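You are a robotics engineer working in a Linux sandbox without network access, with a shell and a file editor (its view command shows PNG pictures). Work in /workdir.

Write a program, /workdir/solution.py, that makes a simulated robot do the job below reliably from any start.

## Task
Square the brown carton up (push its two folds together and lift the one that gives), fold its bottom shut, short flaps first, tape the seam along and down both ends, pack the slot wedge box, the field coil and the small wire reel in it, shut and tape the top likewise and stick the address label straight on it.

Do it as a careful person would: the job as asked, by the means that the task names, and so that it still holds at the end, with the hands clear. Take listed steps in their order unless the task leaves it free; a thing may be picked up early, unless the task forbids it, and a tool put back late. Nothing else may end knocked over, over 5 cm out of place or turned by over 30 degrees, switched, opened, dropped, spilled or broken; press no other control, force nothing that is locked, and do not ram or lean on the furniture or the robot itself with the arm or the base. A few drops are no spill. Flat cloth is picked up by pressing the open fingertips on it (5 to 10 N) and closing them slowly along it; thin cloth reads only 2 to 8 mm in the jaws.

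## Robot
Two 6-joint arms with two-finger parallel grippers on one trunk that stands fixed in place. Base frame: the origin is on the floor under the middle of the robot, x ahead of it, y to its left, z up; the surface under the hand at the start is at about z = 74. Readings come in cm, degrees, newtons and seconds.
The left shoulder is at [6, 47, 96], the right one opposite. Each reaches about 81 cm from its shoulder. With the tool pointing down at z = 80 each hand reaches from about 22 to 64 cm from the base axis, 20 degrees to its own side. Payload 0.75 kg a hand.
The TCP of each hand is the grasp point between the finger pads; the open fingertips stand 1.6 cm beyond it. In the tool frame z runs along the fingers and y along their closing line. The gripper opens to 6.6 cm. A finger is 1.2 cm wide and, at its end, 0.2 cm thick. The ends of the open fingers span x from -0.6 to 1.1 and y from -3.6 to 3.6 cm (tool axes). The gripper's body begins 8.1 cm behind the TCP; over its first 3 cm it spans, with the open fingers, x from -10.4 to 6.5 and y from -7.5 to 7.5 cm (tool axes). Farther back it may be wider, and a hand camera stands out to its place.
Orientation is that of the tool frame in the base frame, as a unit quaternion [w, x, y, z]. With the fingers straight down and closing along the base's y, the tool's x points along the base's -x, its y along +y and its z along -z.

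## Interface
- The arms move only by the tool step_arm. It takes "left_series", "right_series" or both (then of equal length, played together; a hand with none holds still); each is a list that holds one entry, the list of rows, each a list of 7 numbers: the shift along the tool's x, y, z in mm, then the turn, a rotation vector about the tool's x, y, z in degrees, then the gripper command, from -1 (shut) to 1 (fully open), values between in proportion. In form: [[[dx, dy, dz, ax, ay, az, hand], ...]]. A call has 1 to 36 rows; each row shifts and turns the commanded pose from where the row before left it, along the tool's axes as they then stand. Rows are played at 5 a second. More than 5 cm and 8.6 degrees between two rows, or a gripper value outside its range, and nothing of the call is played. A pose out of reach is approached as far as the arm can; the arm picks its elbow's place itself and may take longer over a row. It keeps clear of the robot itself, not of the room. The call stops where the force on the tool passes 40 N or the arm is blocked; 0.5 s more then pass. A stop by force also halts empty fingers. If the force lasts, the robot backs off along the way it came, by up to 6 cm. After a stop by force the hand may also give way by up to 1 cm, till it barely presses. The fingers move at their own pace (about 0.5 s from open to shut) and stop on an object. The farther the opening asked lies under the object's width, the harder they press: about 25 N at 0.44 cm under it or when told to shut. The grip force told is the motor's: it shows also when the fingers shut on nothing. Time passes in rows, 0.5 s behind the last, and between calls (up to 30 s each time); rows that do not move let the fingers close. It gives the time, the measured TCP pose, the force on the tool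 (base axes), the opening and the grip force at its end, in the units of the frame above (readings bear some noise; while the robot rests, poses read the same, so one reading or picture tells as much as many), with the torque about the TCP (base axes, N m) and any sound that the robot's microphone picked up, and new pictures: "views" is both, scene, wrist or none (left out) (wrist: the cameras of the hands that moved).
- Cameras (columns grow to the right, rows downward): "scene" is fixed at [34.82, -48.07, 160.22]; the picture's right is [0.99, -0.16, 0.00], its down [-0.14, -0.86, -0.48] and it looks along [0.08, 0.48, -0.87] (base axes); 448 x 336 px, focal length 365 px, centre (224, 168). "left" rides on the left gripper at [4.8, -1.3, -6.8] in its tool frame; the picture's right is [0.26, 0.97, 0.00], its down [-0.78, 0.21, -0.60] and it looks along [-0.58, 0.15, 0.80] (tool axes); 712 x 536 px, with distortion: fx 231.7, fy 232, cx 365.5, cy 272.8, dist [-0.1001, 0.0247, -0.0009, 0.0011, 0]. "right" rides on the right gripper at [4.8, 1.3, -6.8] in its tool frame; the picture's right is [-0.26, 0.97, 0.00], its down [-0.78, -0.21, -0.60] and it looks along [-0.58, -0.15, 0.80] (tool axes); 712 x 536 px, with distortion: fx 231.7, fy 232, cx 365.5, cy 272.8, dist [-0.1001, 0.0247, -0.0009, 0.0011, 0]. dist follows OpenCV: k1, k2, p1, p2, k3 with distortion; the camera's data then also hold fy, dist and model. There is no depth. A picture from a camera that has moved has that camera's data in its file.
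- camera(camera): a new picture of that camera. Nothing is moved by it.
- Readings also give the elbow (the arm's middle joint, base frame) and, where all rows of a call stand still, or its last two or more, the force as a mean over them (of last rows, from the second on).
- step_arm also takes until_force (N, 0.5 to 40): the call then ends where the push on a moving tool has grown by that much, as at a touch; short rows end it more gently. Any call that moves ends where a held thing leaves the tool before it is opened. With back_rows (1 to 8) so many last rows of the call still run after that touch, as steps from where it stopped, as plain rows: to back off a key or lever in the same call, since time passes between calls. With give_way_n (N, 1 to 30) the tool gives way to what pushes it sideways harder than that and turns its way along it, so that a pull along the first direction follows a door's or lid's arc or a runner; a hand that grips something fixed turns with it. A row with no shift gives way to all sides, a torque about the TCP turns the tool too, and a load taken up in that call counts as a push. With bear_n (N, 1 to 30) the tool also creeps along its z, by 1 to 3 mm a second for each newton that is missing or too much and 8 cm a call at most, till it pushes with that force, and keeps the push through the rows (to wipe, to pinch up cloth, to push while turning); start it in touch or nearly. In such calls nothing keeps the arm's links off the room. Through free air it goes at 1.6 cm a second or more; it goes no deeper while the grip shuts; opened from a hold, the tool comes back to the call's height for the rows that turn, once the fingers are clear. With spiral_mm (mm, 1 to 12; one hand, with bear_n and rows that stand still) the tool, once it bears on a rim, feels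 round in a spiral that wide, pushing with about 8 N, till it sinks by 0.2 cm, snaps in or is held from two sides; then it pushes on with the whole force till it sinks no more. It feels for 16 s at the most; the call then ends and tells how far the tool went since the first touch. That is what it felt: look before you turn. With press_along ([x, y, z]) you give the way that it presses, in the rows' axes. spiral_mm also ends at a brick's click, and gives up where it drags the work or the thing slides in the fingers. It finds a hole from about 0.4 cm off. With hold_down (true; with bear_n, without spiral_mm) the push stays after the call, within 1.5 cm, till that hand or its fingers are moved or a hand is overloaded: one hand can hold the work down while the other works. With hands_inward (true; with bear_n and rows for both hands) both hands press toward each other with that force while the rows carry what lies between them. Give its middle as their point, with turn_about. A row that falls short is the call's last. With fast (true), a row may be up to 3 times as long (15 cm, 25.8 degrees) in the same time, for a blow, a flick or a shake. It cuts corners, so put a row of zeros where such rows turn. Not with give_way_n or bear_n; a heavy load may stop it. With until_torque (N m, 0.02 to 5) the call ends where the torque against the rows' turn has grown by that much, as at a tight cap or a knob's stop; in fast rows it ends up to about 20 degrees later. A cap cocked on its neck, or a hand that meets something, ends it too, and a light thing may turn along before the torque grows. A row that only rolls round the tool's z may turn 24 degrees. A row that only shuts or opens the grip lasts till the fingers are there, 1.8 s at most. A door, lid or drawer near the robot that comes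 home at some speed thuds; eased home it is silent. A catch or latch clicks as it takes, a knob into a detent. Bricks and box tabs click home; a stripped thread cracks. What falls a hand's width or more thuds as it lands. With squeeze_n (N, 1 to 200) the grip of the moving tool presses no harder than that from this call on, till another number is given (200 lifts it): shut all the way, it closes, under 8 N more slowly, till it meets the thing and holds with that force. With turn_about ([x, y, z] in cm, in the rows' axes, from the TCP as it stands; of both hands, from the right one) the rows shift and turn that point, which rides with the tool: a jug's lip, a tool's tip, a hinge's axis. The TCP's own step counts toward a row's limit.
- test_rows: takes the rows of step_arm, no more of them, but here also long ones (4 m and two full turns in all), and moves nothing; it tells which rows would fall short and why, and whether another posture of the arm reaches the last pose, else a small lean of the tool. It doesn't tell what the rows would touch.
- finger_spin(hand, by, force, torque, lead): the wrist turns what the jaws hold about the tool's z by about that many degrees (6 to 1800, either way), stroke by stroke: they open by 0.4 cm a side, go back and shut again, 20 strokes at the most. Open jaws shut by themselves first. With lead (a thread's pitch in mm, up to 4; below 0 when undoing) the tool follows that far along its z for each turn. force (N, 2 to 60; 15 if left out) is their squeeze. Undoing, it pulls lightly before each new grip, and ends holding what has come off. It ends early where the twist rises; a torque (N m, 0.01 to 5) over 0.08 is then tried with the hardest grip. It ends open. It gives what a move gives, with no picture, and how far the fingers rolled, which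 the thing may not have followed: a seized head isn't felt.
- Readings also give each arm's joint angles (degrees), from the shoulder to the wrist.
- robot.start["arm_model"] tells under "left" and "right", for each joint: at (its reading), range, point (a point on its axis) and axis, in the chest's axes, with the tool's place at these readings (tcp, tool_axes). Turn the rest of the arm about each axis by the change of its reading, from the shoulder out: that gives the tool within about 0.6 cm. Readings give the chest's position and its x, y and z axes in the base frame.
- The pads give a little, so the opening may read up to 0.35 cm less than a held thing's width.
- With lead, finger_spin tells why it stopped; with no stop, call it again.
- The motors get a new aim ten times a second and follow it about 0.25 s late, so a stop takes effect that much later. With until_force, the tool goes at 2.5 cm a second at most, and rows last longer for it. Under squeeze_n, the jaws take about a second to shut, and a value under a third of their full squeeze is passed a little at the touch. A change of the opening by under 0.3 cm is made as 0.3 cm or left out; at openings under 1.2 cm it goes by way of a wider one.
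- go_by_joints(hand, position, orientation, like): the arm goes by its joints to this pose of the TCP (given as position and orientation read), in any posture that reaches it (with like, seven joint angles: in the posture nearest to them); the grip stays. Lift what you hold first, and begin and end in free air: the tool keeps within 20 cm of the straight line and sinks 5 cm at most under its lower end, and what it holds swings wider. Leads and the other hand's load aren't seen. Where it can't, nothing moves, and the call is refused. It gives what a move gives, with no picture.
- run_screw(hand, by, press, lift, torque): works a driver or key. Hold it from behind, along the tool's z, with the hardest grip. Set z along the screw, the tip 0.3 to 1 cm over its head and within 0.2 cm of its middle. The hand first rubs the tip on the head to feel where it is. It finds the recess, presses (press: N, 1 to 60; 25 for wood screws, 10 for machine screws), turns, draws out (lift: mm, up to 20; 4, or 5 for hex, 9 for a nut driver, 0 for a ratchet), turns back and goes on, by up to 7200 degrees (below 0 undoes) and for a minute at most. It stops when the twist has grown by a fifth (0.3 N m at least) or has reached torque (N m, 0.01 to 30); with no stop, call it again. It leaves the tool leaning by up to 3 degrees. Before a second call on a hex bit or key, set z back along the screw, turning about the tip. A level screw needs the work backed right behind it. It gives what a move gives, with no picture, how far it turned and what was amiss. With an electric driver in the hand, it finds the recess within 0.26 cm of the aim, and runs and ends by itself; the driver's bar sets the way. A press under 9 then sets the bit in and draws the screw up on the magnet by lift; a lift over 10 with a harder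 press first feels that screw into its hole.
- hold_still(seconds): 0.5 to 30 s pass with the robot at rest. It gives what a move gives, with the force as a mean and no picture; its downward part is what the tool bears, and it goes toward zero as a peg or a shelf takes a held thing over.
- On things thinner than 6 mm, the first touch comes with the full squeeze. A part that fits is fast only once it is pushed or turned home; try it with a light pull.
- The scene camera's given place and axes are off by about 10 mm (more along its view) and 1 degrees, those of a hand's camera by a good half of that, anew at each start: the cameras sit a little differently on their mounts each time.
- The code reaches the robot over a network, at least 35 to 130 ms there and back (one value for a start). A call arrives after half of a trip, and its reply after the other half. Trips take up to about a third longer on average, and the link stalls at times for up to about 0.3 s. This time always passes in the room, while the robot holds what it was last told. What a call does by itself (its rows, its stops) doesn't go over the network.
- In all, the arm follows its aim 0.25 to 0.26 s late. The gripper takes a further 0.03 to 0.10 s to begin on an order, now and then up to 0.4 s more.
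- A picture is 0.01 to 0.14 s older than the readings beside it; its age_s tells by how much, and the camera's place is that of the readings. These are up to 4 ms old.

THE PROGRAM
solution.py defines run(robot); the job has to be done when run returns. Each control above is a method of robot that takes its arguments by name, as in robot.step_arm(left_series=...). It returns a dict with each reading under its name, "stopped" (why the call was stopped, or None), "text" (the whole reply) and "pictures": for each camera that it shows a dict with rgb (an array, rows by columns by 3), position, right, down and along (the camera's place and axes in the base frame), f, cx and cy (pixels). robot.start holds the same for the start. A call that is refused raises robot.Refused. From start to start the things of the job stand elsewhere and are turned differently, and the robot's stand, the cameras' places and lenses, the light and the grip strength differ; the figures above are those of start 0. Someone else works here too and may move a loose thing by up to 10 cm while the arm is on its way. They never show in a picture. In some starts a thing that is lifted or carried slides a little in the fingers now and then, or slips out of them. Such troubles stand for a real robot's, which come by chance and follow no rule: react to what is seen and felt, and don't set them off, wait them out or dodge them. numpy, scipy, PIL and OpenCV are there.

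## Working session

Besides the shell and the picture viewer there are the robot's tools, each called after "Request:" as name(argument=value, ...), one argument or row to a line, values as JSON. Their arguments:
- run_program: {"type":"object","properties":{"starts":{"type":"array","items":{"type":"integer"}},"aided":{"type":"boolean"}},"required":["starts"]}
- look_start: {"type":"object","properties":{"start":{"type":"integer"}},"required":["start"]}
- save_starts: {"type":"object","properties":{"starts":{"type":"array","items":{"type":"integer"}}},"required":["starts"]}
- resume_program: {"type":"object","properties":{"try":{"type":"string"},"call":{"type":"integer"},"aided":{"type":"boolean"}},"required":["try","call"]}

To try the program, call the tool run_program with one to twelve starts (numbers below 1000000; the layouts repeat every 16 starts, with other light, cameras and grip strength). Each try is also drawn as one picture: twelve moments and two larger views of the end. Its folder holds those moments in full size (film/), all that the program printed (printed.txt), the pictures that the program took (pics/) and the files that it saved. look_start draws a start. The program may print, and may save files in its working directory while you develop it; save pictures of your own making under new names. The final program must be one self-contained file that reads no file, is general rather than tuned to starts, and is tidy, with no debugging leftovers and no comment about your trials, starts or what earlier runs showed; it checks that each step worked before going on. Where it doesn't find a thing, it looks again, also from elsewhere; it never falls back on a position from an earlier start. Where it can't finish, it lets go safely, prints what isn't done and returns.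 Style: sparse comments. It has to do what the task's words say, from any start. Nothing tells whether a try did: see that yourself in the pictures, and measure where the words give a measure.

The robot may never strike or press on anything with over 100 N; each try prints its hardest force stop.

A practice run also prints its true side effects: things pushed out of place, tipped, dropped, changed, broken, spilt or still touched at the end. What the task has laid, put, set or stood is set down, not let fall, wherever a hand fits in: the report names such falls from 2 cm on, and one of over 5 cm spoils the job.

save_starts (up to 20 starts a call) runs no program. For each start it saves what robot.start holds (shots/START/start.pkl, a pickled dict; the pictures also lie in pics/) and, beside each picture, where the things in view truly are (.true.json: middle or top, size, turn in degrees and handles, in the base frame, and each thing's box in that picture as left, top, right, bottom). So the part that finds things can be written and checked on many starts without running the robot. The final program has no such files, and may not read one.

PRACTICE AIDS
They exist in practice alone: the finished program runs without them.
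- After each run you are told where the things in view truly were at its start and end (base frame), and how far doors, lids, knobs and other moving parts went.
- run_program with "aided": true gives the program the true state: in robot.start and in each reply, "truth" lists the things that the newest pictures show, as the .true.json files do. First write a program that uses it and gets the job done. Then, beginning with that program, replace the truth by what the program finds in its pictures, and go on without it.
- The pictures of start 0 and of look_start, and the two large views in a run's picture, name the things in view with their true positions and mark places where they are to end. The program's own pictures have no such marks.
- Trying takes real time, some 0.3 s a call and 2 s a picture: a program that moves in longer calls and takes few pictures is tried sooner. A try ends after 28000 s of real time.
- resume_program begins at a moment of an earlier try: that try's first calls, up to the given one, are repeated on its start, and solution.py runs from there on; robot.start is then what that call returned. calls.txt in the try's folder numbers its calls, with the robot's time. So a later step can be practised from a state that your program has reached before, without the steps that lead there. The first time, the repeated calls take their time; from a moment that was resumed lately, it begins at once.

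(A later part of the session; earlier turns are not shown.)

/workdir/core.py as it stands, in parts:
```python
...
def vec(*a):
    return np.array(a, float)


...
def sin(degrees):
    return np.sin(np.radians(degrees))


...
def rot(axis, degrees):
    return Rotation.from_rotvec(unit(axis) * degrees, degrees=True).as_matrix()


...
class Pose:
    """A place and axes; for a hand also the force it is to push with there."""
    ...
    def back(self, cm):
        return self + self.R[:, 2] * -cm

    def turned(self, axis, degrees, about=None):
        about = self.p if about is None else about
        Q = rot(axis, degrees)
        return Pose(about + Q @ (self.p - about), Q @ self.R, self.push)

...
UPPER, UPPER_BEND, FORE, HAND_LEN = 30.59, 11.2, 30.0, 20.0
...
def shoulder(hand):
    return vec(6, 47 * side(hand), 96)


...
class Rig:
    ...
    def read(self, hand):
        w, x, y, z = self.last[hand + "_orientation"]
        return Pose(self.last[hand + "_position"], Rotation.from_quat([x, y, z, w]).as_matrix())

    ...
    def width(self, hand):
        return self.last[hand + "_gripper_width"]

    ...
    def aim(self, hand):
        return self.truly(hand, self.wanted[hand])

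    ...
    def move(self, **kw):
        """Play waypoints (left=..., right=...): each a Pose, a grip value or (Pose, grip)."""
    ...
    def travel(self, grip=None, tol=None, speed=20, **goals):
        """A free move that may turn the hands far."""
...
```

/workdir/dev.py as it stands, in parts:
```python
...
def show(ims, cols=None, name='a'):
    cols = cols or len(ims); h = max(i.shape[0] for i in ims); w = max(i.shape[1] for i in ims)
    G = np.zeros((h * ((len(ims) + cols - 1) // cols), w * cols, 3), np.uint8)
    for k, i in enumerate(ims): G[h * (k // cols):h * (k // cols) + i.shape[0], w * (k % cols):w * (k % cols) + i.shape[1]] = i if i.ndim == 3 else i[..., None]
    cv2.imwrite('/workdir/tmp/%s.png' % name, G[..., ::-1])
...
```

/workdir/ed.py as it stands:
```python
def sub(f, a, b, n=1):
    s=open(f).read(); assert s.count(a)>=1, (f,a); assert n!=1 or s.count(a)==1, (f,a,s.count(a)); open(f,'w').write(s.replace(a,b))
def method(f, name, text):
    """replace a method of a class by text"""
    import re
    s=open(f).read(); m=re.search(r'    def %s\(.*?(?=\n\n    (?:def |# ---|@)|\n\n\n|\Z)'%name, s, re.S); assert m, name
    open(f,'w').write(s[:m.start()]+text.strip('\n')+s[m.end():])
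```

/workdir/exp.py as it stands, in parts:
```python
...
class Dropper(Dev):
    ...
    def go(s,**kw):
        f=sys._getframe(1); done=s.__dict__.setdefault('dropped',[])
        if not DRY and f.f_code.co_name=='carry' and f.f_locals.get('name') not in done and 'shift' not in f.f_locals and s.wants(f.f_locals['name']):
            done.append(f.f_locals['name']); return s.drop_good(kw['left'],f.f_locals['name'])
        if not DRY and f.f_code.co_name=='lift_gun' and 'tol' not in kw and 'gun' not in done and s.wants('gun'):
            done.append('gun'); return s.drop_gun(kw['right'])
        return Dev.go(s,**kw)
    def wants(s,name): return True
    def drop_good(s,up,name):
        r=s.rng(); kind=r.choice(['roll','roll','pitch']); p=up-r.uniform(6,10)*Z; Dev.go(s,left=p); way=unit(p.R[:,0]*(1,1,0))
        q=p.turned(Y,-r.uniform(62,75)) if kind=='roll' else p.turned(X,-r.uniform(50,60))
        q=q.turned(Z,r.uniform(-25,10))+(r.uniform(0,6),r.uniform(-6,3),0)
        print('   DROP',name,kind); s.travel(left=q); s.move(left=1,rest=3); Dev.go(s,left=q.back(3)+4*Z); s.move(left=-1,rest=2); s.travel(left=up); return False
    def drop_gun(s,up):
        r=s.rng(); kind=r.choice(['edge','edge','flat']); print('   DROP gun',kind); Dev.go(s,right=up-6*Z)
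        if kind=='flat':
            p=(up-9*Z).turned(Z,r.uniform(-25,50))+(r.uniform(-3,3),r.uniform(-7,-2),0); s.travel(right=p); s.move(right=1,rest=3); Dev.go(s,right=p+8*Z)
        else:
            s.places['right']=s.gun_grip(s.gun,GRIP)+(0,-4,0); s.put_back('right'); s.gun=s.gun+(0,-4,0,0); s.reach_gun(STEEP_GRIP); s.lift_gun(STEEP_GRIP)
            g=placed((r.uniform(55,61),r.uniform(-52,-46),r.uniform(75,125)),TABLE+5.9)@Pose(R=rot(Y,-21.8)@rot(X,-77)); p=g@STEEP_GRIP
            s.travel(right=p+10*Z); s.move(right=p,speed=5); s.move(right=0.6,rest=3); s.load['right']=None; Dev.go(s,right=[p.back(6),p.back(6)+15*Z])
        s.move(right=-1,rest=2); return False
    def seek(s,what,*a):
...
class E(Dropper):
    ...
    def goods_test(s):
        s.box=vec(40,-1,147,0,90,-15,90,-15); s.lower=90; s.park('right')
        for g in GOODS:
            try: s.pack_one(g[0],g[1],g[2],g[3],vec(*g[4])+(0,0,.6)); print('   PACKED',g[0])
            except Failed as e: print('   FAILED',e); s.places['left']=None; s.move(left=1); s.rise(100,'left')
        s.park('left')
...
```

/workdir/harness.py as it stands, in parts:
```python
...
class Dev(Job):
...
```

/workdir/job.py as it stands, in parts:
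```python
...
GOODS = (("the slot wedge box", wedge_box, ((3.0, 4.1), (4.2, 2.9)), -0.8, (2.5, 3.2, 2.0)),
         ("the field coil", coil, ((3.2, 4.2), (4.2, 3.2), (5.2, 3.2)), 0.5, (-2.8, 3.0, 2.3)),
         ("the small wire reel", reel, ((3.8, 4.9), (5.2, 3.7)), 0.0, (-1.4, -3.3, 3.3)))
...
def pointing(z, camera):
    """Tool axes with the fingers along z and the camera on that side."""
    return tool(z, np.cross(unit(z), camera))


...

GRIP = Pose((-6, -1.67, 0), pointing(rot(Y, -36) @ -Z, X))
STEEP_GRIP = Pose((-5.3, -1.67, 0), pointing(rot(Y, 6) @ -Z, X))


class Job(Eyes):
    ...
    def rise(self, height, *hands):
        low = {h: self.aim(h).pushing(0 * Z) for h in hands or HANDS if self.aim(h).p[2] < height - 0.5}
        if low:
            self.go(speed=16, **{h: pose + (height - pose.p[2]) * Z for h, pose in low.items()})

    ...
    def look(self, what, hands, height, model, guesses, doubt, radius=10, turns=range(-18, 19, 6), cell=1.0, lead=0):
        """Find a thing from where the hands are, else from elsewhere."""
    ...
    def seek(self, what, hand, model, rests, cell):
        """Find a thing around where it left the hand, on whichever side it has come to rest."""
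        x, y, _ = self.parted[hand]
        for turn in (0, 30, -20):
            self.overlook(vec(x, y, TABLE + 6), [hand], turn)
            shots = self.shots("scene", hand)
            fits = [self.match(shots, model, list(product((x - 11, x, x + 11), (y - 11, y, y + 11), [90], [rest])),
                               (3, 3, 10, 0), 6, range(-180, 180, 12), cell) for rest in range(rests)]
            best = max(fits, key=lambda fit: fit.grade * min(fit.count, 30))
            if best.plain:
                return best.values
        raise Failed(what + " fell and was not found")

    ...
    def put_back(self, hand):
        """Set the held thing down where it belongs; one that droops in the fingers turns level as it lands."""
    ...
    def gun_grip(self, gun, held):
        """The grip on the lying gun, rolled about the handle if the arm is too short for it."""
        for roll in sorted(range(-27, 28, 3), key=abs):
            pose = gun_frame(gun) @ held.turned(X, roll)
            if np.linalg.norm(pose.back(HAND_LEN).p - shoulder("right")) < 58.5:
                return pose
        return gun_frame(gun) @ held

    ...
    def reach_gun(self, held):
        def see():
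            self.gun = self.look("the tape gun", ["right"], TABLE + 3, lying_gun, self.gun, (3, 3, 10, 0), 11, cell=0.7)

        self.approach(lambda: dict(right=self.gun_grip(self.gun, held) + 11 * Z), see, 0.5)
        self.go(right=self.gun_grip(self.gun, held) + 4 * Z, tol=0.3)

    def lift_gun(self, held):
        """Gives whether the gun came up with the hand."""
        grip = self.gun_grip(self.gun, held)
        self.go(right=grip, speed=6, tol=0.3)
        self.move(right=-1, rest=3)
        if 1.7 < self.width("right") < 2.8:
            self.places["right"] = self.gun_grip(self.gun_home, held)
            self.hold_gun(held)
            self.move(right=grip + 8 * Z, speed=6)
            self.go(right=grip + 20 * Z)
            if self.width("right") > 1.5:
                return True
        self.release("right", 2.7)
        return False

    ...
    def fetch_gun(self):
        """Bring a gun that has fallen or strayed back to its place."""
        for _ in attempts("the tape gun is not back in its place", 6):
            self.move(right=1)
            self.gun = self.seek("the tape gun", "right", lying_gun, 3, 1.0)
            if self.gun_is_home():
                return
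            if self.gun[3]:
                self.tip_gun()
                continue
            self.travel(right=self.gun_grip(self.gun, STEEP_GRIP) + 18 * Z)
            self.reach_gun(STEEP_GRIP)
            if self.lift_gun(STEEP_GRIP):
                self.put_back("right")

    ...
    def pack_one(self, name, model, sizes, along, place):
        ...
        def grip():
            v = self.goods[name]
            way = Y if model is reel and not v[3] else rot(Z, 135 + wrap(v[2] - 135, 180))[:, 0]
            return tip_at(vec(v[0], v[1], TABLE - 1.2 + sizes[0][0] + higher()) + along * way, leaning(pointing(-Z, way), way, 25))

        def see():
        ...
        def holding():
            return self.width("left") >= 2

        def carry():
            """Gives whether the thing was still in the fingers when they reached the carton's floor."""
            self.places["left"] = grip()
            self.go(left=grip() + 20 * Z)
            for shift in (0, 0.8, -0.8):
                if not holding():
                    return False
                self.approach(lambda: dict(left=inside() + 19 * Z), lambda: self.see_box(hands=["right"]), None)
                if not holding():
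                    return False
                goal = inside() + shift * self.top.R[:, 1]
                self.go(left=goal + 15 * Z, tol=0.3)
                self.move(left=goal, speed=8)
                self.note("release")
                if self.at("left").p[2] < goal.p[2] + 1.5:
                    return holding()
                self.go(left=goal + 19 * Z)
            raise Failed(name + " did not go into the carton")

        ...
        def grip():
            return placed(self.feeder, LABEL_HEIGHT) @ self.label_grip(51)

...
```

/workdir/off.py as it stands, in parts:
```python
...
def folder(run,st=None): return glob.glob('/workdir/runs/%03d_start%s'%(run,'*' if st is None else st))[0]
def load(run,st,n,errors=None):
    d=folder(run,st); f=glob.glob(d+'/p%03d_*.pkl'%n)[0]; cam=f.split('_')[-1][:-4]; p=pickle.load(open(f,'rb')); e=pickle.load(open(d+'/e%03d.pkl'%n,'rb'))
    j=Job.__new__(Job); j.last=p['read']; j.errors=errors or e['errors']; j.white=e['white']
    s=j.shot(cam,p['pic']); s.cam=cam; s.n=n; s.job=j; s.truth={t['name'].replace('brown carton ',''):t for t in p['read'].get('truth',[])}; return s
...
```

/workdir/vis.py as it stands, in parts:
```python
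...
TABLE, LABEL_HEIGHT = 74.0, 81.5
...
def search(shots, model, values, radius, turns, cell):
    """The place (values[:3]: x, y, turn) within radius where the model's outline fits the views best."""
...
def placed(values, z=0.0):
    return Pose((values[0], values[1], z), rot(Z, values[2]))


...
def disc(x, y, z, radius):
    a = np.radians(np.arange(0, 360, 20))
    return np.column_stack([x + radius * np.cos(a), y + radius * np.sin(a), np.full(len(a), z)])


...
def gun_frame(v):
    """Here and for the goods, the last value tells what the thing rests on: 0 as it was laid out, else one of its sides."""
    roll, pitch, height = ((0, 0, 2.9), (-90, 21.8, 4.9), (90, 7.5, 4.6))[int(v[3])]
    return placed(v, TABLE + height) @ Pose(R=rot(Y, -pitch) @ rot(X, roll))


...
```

```bash
cd /workdir; sed -n '/SEEK the field coil #69/,+16p' runs/098_start67/log.txt | cut -c1-170; echo; sed -n '/SEEK the field coil #86/,+34p' runs/098_start71/log.txt | cut -c1-170; echo; grep -B5 "SEEK the tape gun #210" runs/098_start71/log.txt | cut -c1-170; echo;  sed -n '/SEEK the tape gun #166/,+13p' runs/098_start66/log.txt | cut -c1-170; echo; sed -n '/DROP gun/,+32p' runs/098_start65/log.txt | cut -c1-150 | tail -18
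```

```text
   SEEK the field coil #69 [64.6 37.0 135.2 0.0] TRUE [65.3, 37.9, 75.6] -46.0 tilt 180
#70 mv t=115.5 | L[63.8 37.9 97.1] F[-17 1 -4] w6.6
#71 mv t=118.4 | L[63.7 37.8 86.9] F[2 -0 4] w6.6
   FIT box [72, 73] [61.0 33.1 135.6 1.0] grade 0.44 [[96, 107], [0, 109]] surprise 0 TRUE field coi [65.3 37.9] -46
#74 mv t=121.9 | L[60.0 33.7 87.0] F[16 -2 -3] w6.6
   FIT box [75, 76] [61.1 33.0 143.0 1.0] grade 0.43 [[92, 102], [0, 112]] surprise 0 TRUE field coi [65.3 37.9] -46
#77 mv t=123.6 | L[60.2 33.3 81.9] F[2 0 4] w6.6
#78 mv t=124.3 | L[60.1 33.2 81.7] F[2 -0 4] w6.6
   FIT box [79, 80] [49.0 23.0 133.6 1.0] grade 0.94 [[95, 101], [0, 0]] surprise 0 TRUE small wir [52.2 26.6] -95
#81 mv t=125.7 | L[60.1 33.2 81.6] F[2 -0 4] w6.6
#82 mv t=126.7 | L[60.0 33.3 86.1] F[2 -0 -7] w6.6
#83 mv t=129.7 | L[60.2 33.4 87.5] F[1 -2 -7] w6.6
   FIT box [84, 85] [60.9 33.1 132.2 1.0] grade 0.43 [[93, 105], [0, 112]] surprise 0 TRUE field coi [65.3 37.9] -46
#86 mv t=131.4 | L[60.0 33.7 81.8] F[-12 1 3] w6.6
#87 mv t=132.2 | L[60.0 33.6 81.6] F[-13 2 2] w6.6
   FIT box [88, 89] [49.1 22.9 146.5 1.0] grade 0.65 [[86, 103], [0, 30]] surprise 0 TRUE small wir [52.2 26.6] -95
#90 mv t=133.6 | L[60.1 33.6 81.5] F[-13 2 2] w6.6

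   SEEK the field coil #86 [50.3 34.7 151.7 0.0] TRUE [50.2, 34.8, 76.2] 155.0 tilt 0
#87 mv t=130.2 | L[49.2 35.2 97.4] F[-10 1 -2] w6.6
#88 mv t=133.1 | L[49.3 35.1 87.3] F[1 -1 4] w6.6
   FIT box [89, 90] [46.9 30.5 137.1 2.0] grade 0.62 [[87, 101], [48, 116]] surprise 5 
#91 mv t=136.6 | L[45.8 30.9 88.4] F[11 -3 -4] w6.6
   FIT box [92, 93] [46.5 29.8 142.0 2.0] grade 0.62 [[87, 105], [47, 112]] surprise 3 
#94 mv t=138.4 | L[45.4 30.1 82.5] F[2 -0 4] w6.6
   FIT box [95, 96] [46.5 21.8 138.7 2.0] grade 0.50 [[107, 111], [0, 105]] surprise 0 
#97 mv t=140.1 | L[45.3 30.1 78.4] F[2 1 5] w6.6
#98 mv t=141.8 | L[45.3 30.1 78.2] F[-1 0 4] w0.0
#99 mv t=144.2 | L[45.2 30.0 78.2] F[-1 -0 2] w6.6
#100 mv t=145.4 | L[45.5 30.2 87.0] F[1 1 -8] w6.6
#101 mv t=148.4 | L[45.5 30.1 88.5] F[3 -1 -8] w6.6
   FIT box [102, 103] [47.5 22.9 130.6 1.0] grade 0.43 [[105, 118], [0, 128]] surprise 0 TRUE small wir [50.4 25.9] -89
#104 mv t=151.9 | L[46.8 23.8 88.0] F[-9 4 1] w6.6
   FIT box [105, 106] [47.4 22.9 125.6 1.0] grade 0.47 [[103, 109], [2, 115]] surprise 0 TRUE small wir [50.4 25.9] -89
#107 mv t=153.6 | L[46.4 23.6 81.7] F[2 -0 5] w6.6
#108 mv t=155.3 | L[47.1 23.2 80.0] F[-2 0 0] w6.6 stopped in row 4 (left hand): the force on the tool passed its limit at 40 N (the readings are from after the stop); th
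#109 mv t=157.0 | L[47.1 23.5 80.0] F[-4 2 0] w0.0
#110 mv t=159.0 | L[47.0 23.3 80.0] F[0 0 0] w6.6
#111 mv t=160.2 | L[47.4 23.2 87.4] F[0 0 -7] w6.6
#112 mv t=163.1 | L[46.8 23.5 88.1] F[8 -3 -6] w6.6
   FIT box [113, 114] [46.8 21.9 134.7 2.0] grade 0.49 [[111, 111], [4, 125]] surprise 0 
#115 mv t=165.0 | L[45.6 22.5 82.4] F[1 1 5] w6.6
#116 mv t=166.4 | L[45.5 21.9 78.6] F[-2 -2 9] w6.5
#117 mv t=167.8 | L[45.7 22.3 78.3] F[2 -0 2] w0.0
#118 mv t=169.3 | L[45.5 22.1 78.3] F[-1 -0 4] w6.6
#119 mv t=170.5 | L[45.9 22.3 86.6] F[1 1 -8] w6.6
#120 mv t=173.4 | L[45.9 22.5 88.3] F[0 -1 -8] w6.6
   FIT box [121, 122] [47.3 22.0 143.5 2.0] grade 0.47 [[102, 103], [0, 113]] surprise 0 
#123 mv t=175.1 | L[46.2 22.5 82.4] F[2 1 3] w6.6
#124 mv t=176.5 | L[46.1 22.0 78.8] F[-4 -1 11] w6.5
#125 mv t=177.8 | L[46.1 22.4 78.3] F[-3 2 2] w0.0
#126 mv t=180.2 | L[46.0 22.4 78.3] F[-2 2 -0] w6.6
#127 mv t=181.4 | L[46.4 22.3 86.6] F[1 -0 -7] w6.6

#207 mv t=306.4 | R[56.7 -44.5 100.5] F[0 1 -6] w6.6
#208 mv t=311.8 | R[46.5 -46.6 100.2] F[11 0 2] w6.6
   FIT lying_gun [209, 210] [55.2 -40.1 84.4 0.0] grade 0.80 [[209, 316], [310, 332]] surprise 6 TRUE blue tape [55.7 -39.6] 85
   FIT lying_gun [209, 210] [51.0 -34.3 -62.5 1.0] grade 0.80 [[149, 158], [143, 206]] surprise 1 TRUE blue tape [55.7 -39.6] 85
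   FIT lying_gun [209, 210] [54.1 -40.7 119.6 2.0] grade 0.58 [[185, 298], [166, 304]] surprise 3 TRUE mid [45.6 0.5 74.6] 108  
   SEEK the tape gun #210 [51.0 -34.3 -62.5 1.0] TRUE [55.7, -39.6, 76.9] 85.0 tilt 0

   SEEK the tape gun #166 [70.0 -50.9 29.4 0.0] TRUE [70.6, -50.8, 76.9] 29.0 tilt 0
#167 mv t=265.4 | R[66.6 -54.7 94.6] F[-20 -0 -3] w6.6
#168 mv t=268.3 | R[66.7 -54.6 88.0] F[-13 1 2] w5.0
   FIT lying_gun [169, 170] [70.1 -50.9 29.2 0.0] grade 0.99 [[430, 436], [230, 230]] surprise 2 TRUE blue tape [70.6 -50.8] 29
#171 mv t=270.0 | R[66.5 -54.8 80.7] F[4 -0 4] w5.0
#172 mv t=270.8 | R[67.0 -54.9 80.9] F[4 0 3] w5.0
#173 mv t=272.1 | R[66.7 -54.9 76.8] F[-6 2 3] w5.0
#174 mv t=273.5 | R[66.7 -54.9 76.8] F[-0 0 6] w3.0
#175 mv t=274.8 | R[66.6 -54.9 76.6] F[-20 0 3] w5.8
#176 mv t=275.8 | R[66.7 -55.2 76.7] F[1 -0 4] w6.6
#177 mv t=277.9 | R[66.6 -54.8 99.3] F[-7 0 -6] w6.6
#178 mv t=283.4 | R[56.3 -54.9 100.4] F[13 -2 1] w6.6
   FIT lying_gun [179, 180] [70.0 -50.9 29.5 0.0] grade 0.94 [[428, 434], [356, 396]] surprise 3 TRUE blue tape [70.6 -50.9] 29
   FIT lying_gun [179, 180] [68.9 -49.8 49.7 1.0] grade 0.61 [[336, 406], [144, 387]] surprise 36 TRUE blue tape [70.6 -50.9] 29

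#150 mv t=232.6 | R[58.0 -46.4 84.8] F[3 -1 -12] w2.2
#151 mv t=234.3 | R[58.2 -46.2 96.9] F[6 0 -10] w2.2
#152 mv t=239.7 | R[57.2 -50.0 93.2] F[14 5 -11] w2.2
#153 mv t=244.9 | R[56.6 -54.2 89.8] F[10 -0 -16] w2.2
#154 mv t=247.4 | R[56.9 -54.0 80.2] F[-6 1 5] w2.2
#155 mv t=249.0 | R[57.0 -54.1 80.3] F[-3 -1 1] w5.3
#156 mv t=251.6 | R[50.8 -52.8 95.6] F[1 0 -14] w5.4
#157 mv t=253.2 | R[50.9 -53.0 95.8] F[0 -0 -11] w2.5
#158 mv t=258.6 | R[53.7 -47.8 95.8] F[-10 -4 -2] w2.2
#159 mv t=264.1 | R[56.9 -43.1 96.0] F[-15 -1 -8] w2.2
#160 mv t=265.5 | R[57.1 -43.2 87.1] F[3 -2 4] w2.2
#161 mv t=266.2 | R[57.0 -43.2 86.6] F[-14 -2 -0] w2.2
#162 mv t=268.8 | R[56.8 -43.0 77.5] F[2 -1 3] w2.2
#163 mv t=270.2 | R[56.6 -42.7 77.4] F[-8 -1 3] w4.9
#164 mv t=271.5 | R[56.8 -42.4 88.1] F[2 1 -6] w4.9
   FIT lying_gun [165, 166] [55.6 -39.4 88.9 0.0] grade 0.86 [[392, 462], [182, 204]] surprise 2 TRUE blue tape [55.7 -39.2] 89
   GUN OK [55.6 -39.4 88.9 0.0] [55.5 -38.1 87.4 0.0]
   cpu 1.6 == checkpoint gun_test2 call 166
```

```bash
cd /workdir; python3 - <<'EOF'
from off import *
ims=[]
for st,n in ((67,73),(71,90),(66,170),(71,209),(71,210),(69,32)):
    p=pickle.load(open(glob.glob(folder(98,st)+'/p%03d_*.pkl'%n)[0],'rb'))['pic']['rgb']; im=p if p.shape[1]<700 else p[::-1,::-1]
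    ims.append(cv2.resize(np.ascontiguousarray(im),(560,420)))
show(ims,3)
EOF
```

```text
(no output)
```

View /workdir/tmp/a.png

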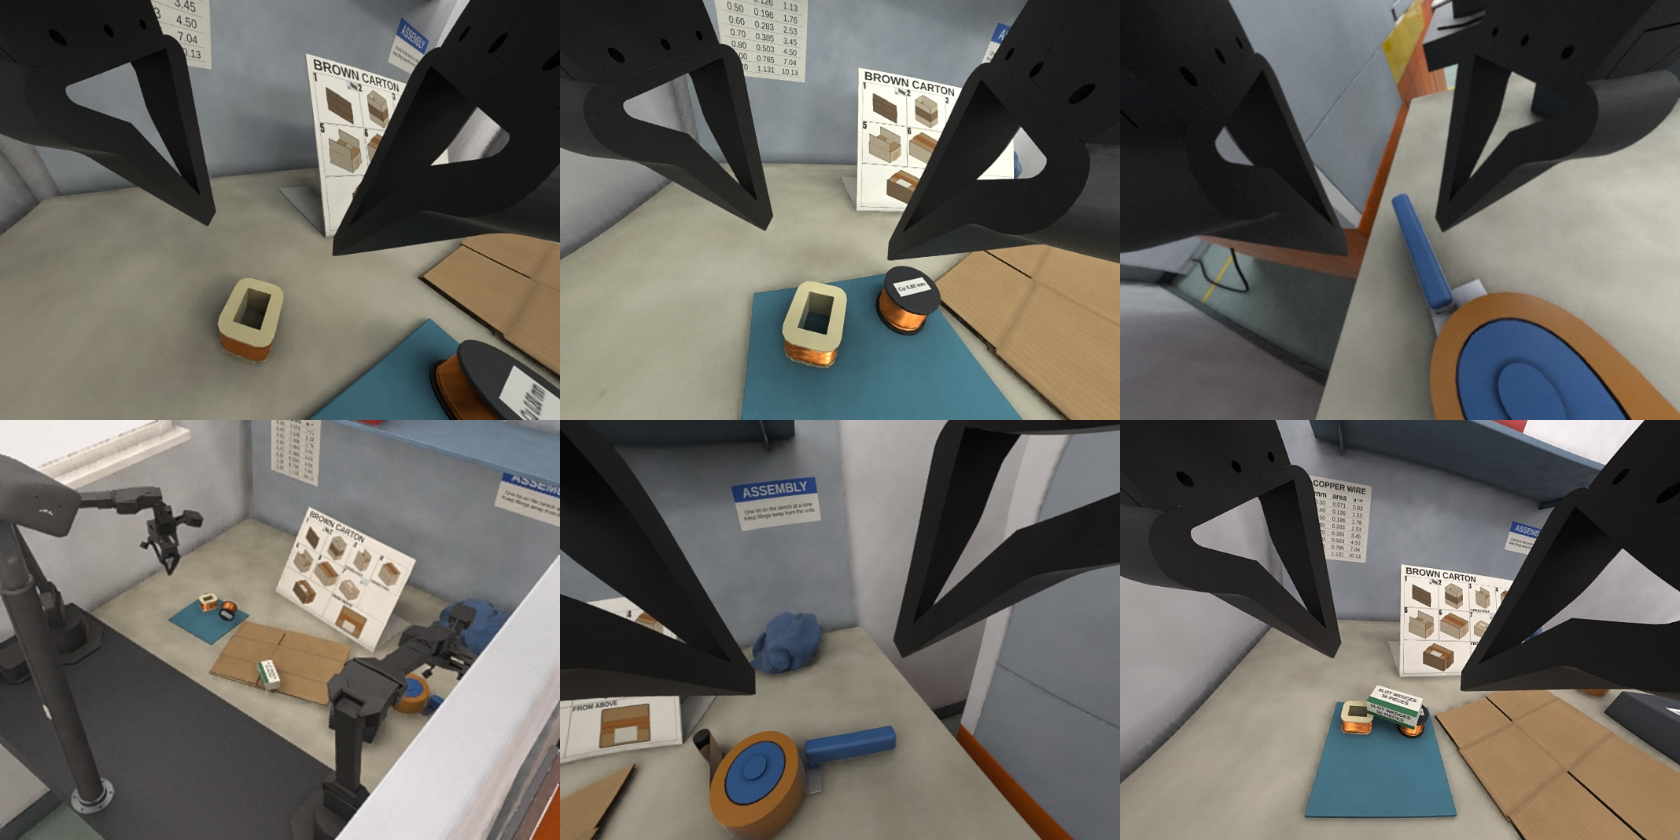

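```bash
cd /workdir; python3 - <<'EOF'
from ed import *
sub('job.py','''            v = self.goods[name]
            guesses = [v] + [np.r_[v[:3], rest] for rest in range(len(sizes)) if attempt > 0]
            self.goods[name] = self.look(name, ["left"], TABLE + 3, on_board, guesses, (3, 3, 10, 0), 11, cell=0.5, lead=1)
''','''            v = self.goods[name]
            guesses = [np.r_[v[:3], rest] for rest in range(2)] if model is wedge_box and attempt > 0 else v
            self.goods[name] = self.look(name, ["left"], TABLE + 3, on_board, guesses, (3, 3, 10, 0), 11, cell=0.5)
''')
sub('job.py','''            best = max(fits, key=lambda fit: fit.grade * min(fit.count, 30))
''','''            best = max(fits, key=lambda fit: fit.plain + fit.grade + 0.1 * (fit is fits[0]))
''')
sub('job.py','''GRIP = Pose((-6, -1.67, 0), pointing(rot(Y, -36) @ -Z, X))
STEEP_GRIP = Pose((-5.3, -1.67, 0), pointing(rot(Y, 6) @ -Z, X))
''','''def on_handle(along, lean):
    return Pose((along, -1.67, 0), pointing(rot(Y, -lean) @ -Z, X))


def stretch(pose):
    return np.linalg.norm(pose.back(HAND_LEN).p - shoulder("right"))


GRIP = on_handle(-6, 36)
''')
sub('job.py','''if np.linalg.norm(pose.back(HAND_LEN).p - shoulder("right")) < 58.5:''','''if stretch(pose) < 58.5:''')
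sub('job.py','''            self.travel(right=self.gun_grip(self.gun, STEEP_GRIP) + 18 * Z)
            self.reach_gun(STEEP_GRIP)
            if self.lift_gun(STEEP_GRIP):
''','''            held = min((on_handle(-5.5, lean) for lean in range(-6, 37, 6)), key=lambda h: max(stretch(gun_frame(self.gun) @ h), 55))
            self.travel(right=self.gun_grip(self.gun, held) + 18 * Z)
            self.reach_gun(held)
            if self.lift_gun(held):
''')
sub('job.py','''            self.go(left=grip() + 20 * Z)
            for shift in (0, 0.8, -0.8):
                if not holding():
                    return False
''','''            self.go(left=grip() + 20 * Z)
            for shift in (0, 0.8, -0.8):
                if not holding():
                    return False
                self.rise(TABLE + 20, "left")
''')
sub('job.py','''            self.go(right=grip + 20 * Z)
            if self.width("right") > 1.5:
''','''            self.go(right=grip + 20 * Z)
            if self.width("right") > 1.5:
                self.rise(grip.p[2] + 18, "right")
''')
s=open('e098.py').read()
a=s.index("        else:\n            s.places['right']=s.gun_grip"); b=s.index("        s.move(right=-1,rest=2); return False")
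s=s[:a]+'''        else:
            v=vec(r.uniform(57,62),r.uniform(-51,-46),r.uniform(80,118),0)
            s.places['right']=s.gun_grip(s.gun,GRIP)+(0,-5,0); s.put_back('right'); s.gun=s.gun+(0,-5,0,0); H=on_handle(-5.5,-6); s.reach_gun(H); Dev.go(s,right=s.gun_grip(s.gun,H),speed=6,tol=.3); s.move(right=-1,rest=3)
            s.move(right=[s.gun_grip(s.gun,H)+Z,s.gun_grip(v,H)+Z,s.gun_grip(v,H)],speed=6); s.move(right=.5,rest=2); s.rise(TABLE+14,'right'); s.gun=v; s.reach_gun(H)
            H=H.turned(X,24); Dev.go(s,right=gun_frame(s.gun)@H+3*Z,tol=.3); Dev.go(s,right=gun_frame(s.gun)@H,speed=6,tol=.3); s.move(right=-1,rest=3); w=s.width('right')
            def at(a):
                R=rot(Y,-21.8*sin(a)**2)@rot(X,-a); low=(np.vstack([disc(3.55,.88,-2.6,5.4),disc(3.55,.88,2.2,5.4)])@R.T)[:,2].min()
                return placed(s.gun,TABLE-low+.2)@Pose(R=R)@H
            end=90 if w>2.6 else 72
            s.move(right=[at(a) for a in np.linspace(0,end,7)],speed=5,spin=18); s.move(right=0.6,rest=3); p=s.aim('right'); Dev.go(s,right=[p.back(6),p.back(6)+15*Z],speed=6); print('   width was',w)
'''+s[b:]
s=s.replace("kind=r.choice(['edge','edge','flat'])","kind='edge'").replace("    def wants(s,name): return True","    def wants(s,name): return name in('gun','the field coil')").replace("for g in GOODS:","for g in GOODS[1:2]:")
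s=s.replace("q=q.turned(Z,r.uniform(-25,10))+(r.uniform(0,6),r.uniform(-6,3),0)","q=q.turned(Z,r.uniform(-25,10))+(r.uniform(-2,2),r.uniform(-2,3),0)")
open('e099.py','w').write(s)
EOF
cp e099.py exp.py; python3 dry.py 100 2>&1 | tail -3
python3 - <<'EOF'
from off import *
import re
for st in range(64,72):
    L=open(folder(98,st)+'/log.txt').read().split('\n')
    for i,l in enumerate(L):
        if 'SEEK' in l:
            k=2 if 'wedge' in l or 'reel' in l else 3
            g=[re.search(r'grade (\S+) (\[\[.*\]\])',x) for x in L[i-k:i]]
            print(st,l.split()[3][:5],l.split('tilt')[-1],*[m.group(1) for m in g if m],end=' | ')
EOF
```

```text
DRY call 1 left room/pos/q 39.381111971802994 [ 35.   23.5 104.4] [38.1  2.2 90.3  1.8 86.6 37.5] jump 2 q2 -13
dry ok: calls 38 rows 216
64 coil  180 1.00 0.33 0.24 | 64 wire  180 0.72 0.32 | 65 wedge  0 1.00 0.79 | 65 coil  90 0.00 0.95 0.90 | 65 wire  81 0.26 0.32 | 66 wedge  1 1.00 0.81 | 66 coil  90 0.21 0.93 0.84 | 66 wire  180 0.72 0.36 | 66 gun  0 0.94 0.67 0.60 | 66 gun  0 0.94 0.61 0.60 | 66 gun  0 0.94 0.61 0.58 | 66 gun  0 0.95 0.61 0.58 | 66 gun  0 0.90 0.52 0.45 | 67 wedge  0 0.82 0.82 | 67 coil  180 0.97 0.45 0.35 | 67 wire  180 0.75 0.36 | 67 gun  0 0.96 0.65 0.62 | 67 gun  0 0.96 0.65 0.63 | 68 wedge  0 0.97 0.81 | 68 coil  90 0.10 0.83 0.80 | 68 wire  12 0.90 0.32 | 68 gun  0 0.88 0.56 0.51 | 68 gun  0 0.86 0.44 0.58 | 68 gun  0 0.87 0.44 0.40 | 68 gun  0 0.95 0.56 0.36 | 69 wedge  6 0.89 0.85 | 69 coil  90 0.27 0.55 0.44 | 69 wire  90 0.32 0.51 | 69 gun  0 0.90 0.42 0.40 | 69 gun  0 0.84 0.47 0.40 | 70 wedge  0 0.98 0.79 | 70 coil  90 0.45 0.92 0.83 | 70 wire  90 0.27 0.00 | 71 wedge  1 0.86 0.74 | 71 coil  48 0.30 0.55 0.59 | 71 coil  0 0.96 0.44 0.49 | 71 gun  0 0.42 0.33 0.29 | 71 gun  0 0.80 0.80 0.58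 | 71 gun  0 0.78 0.57 0.51 | 
```

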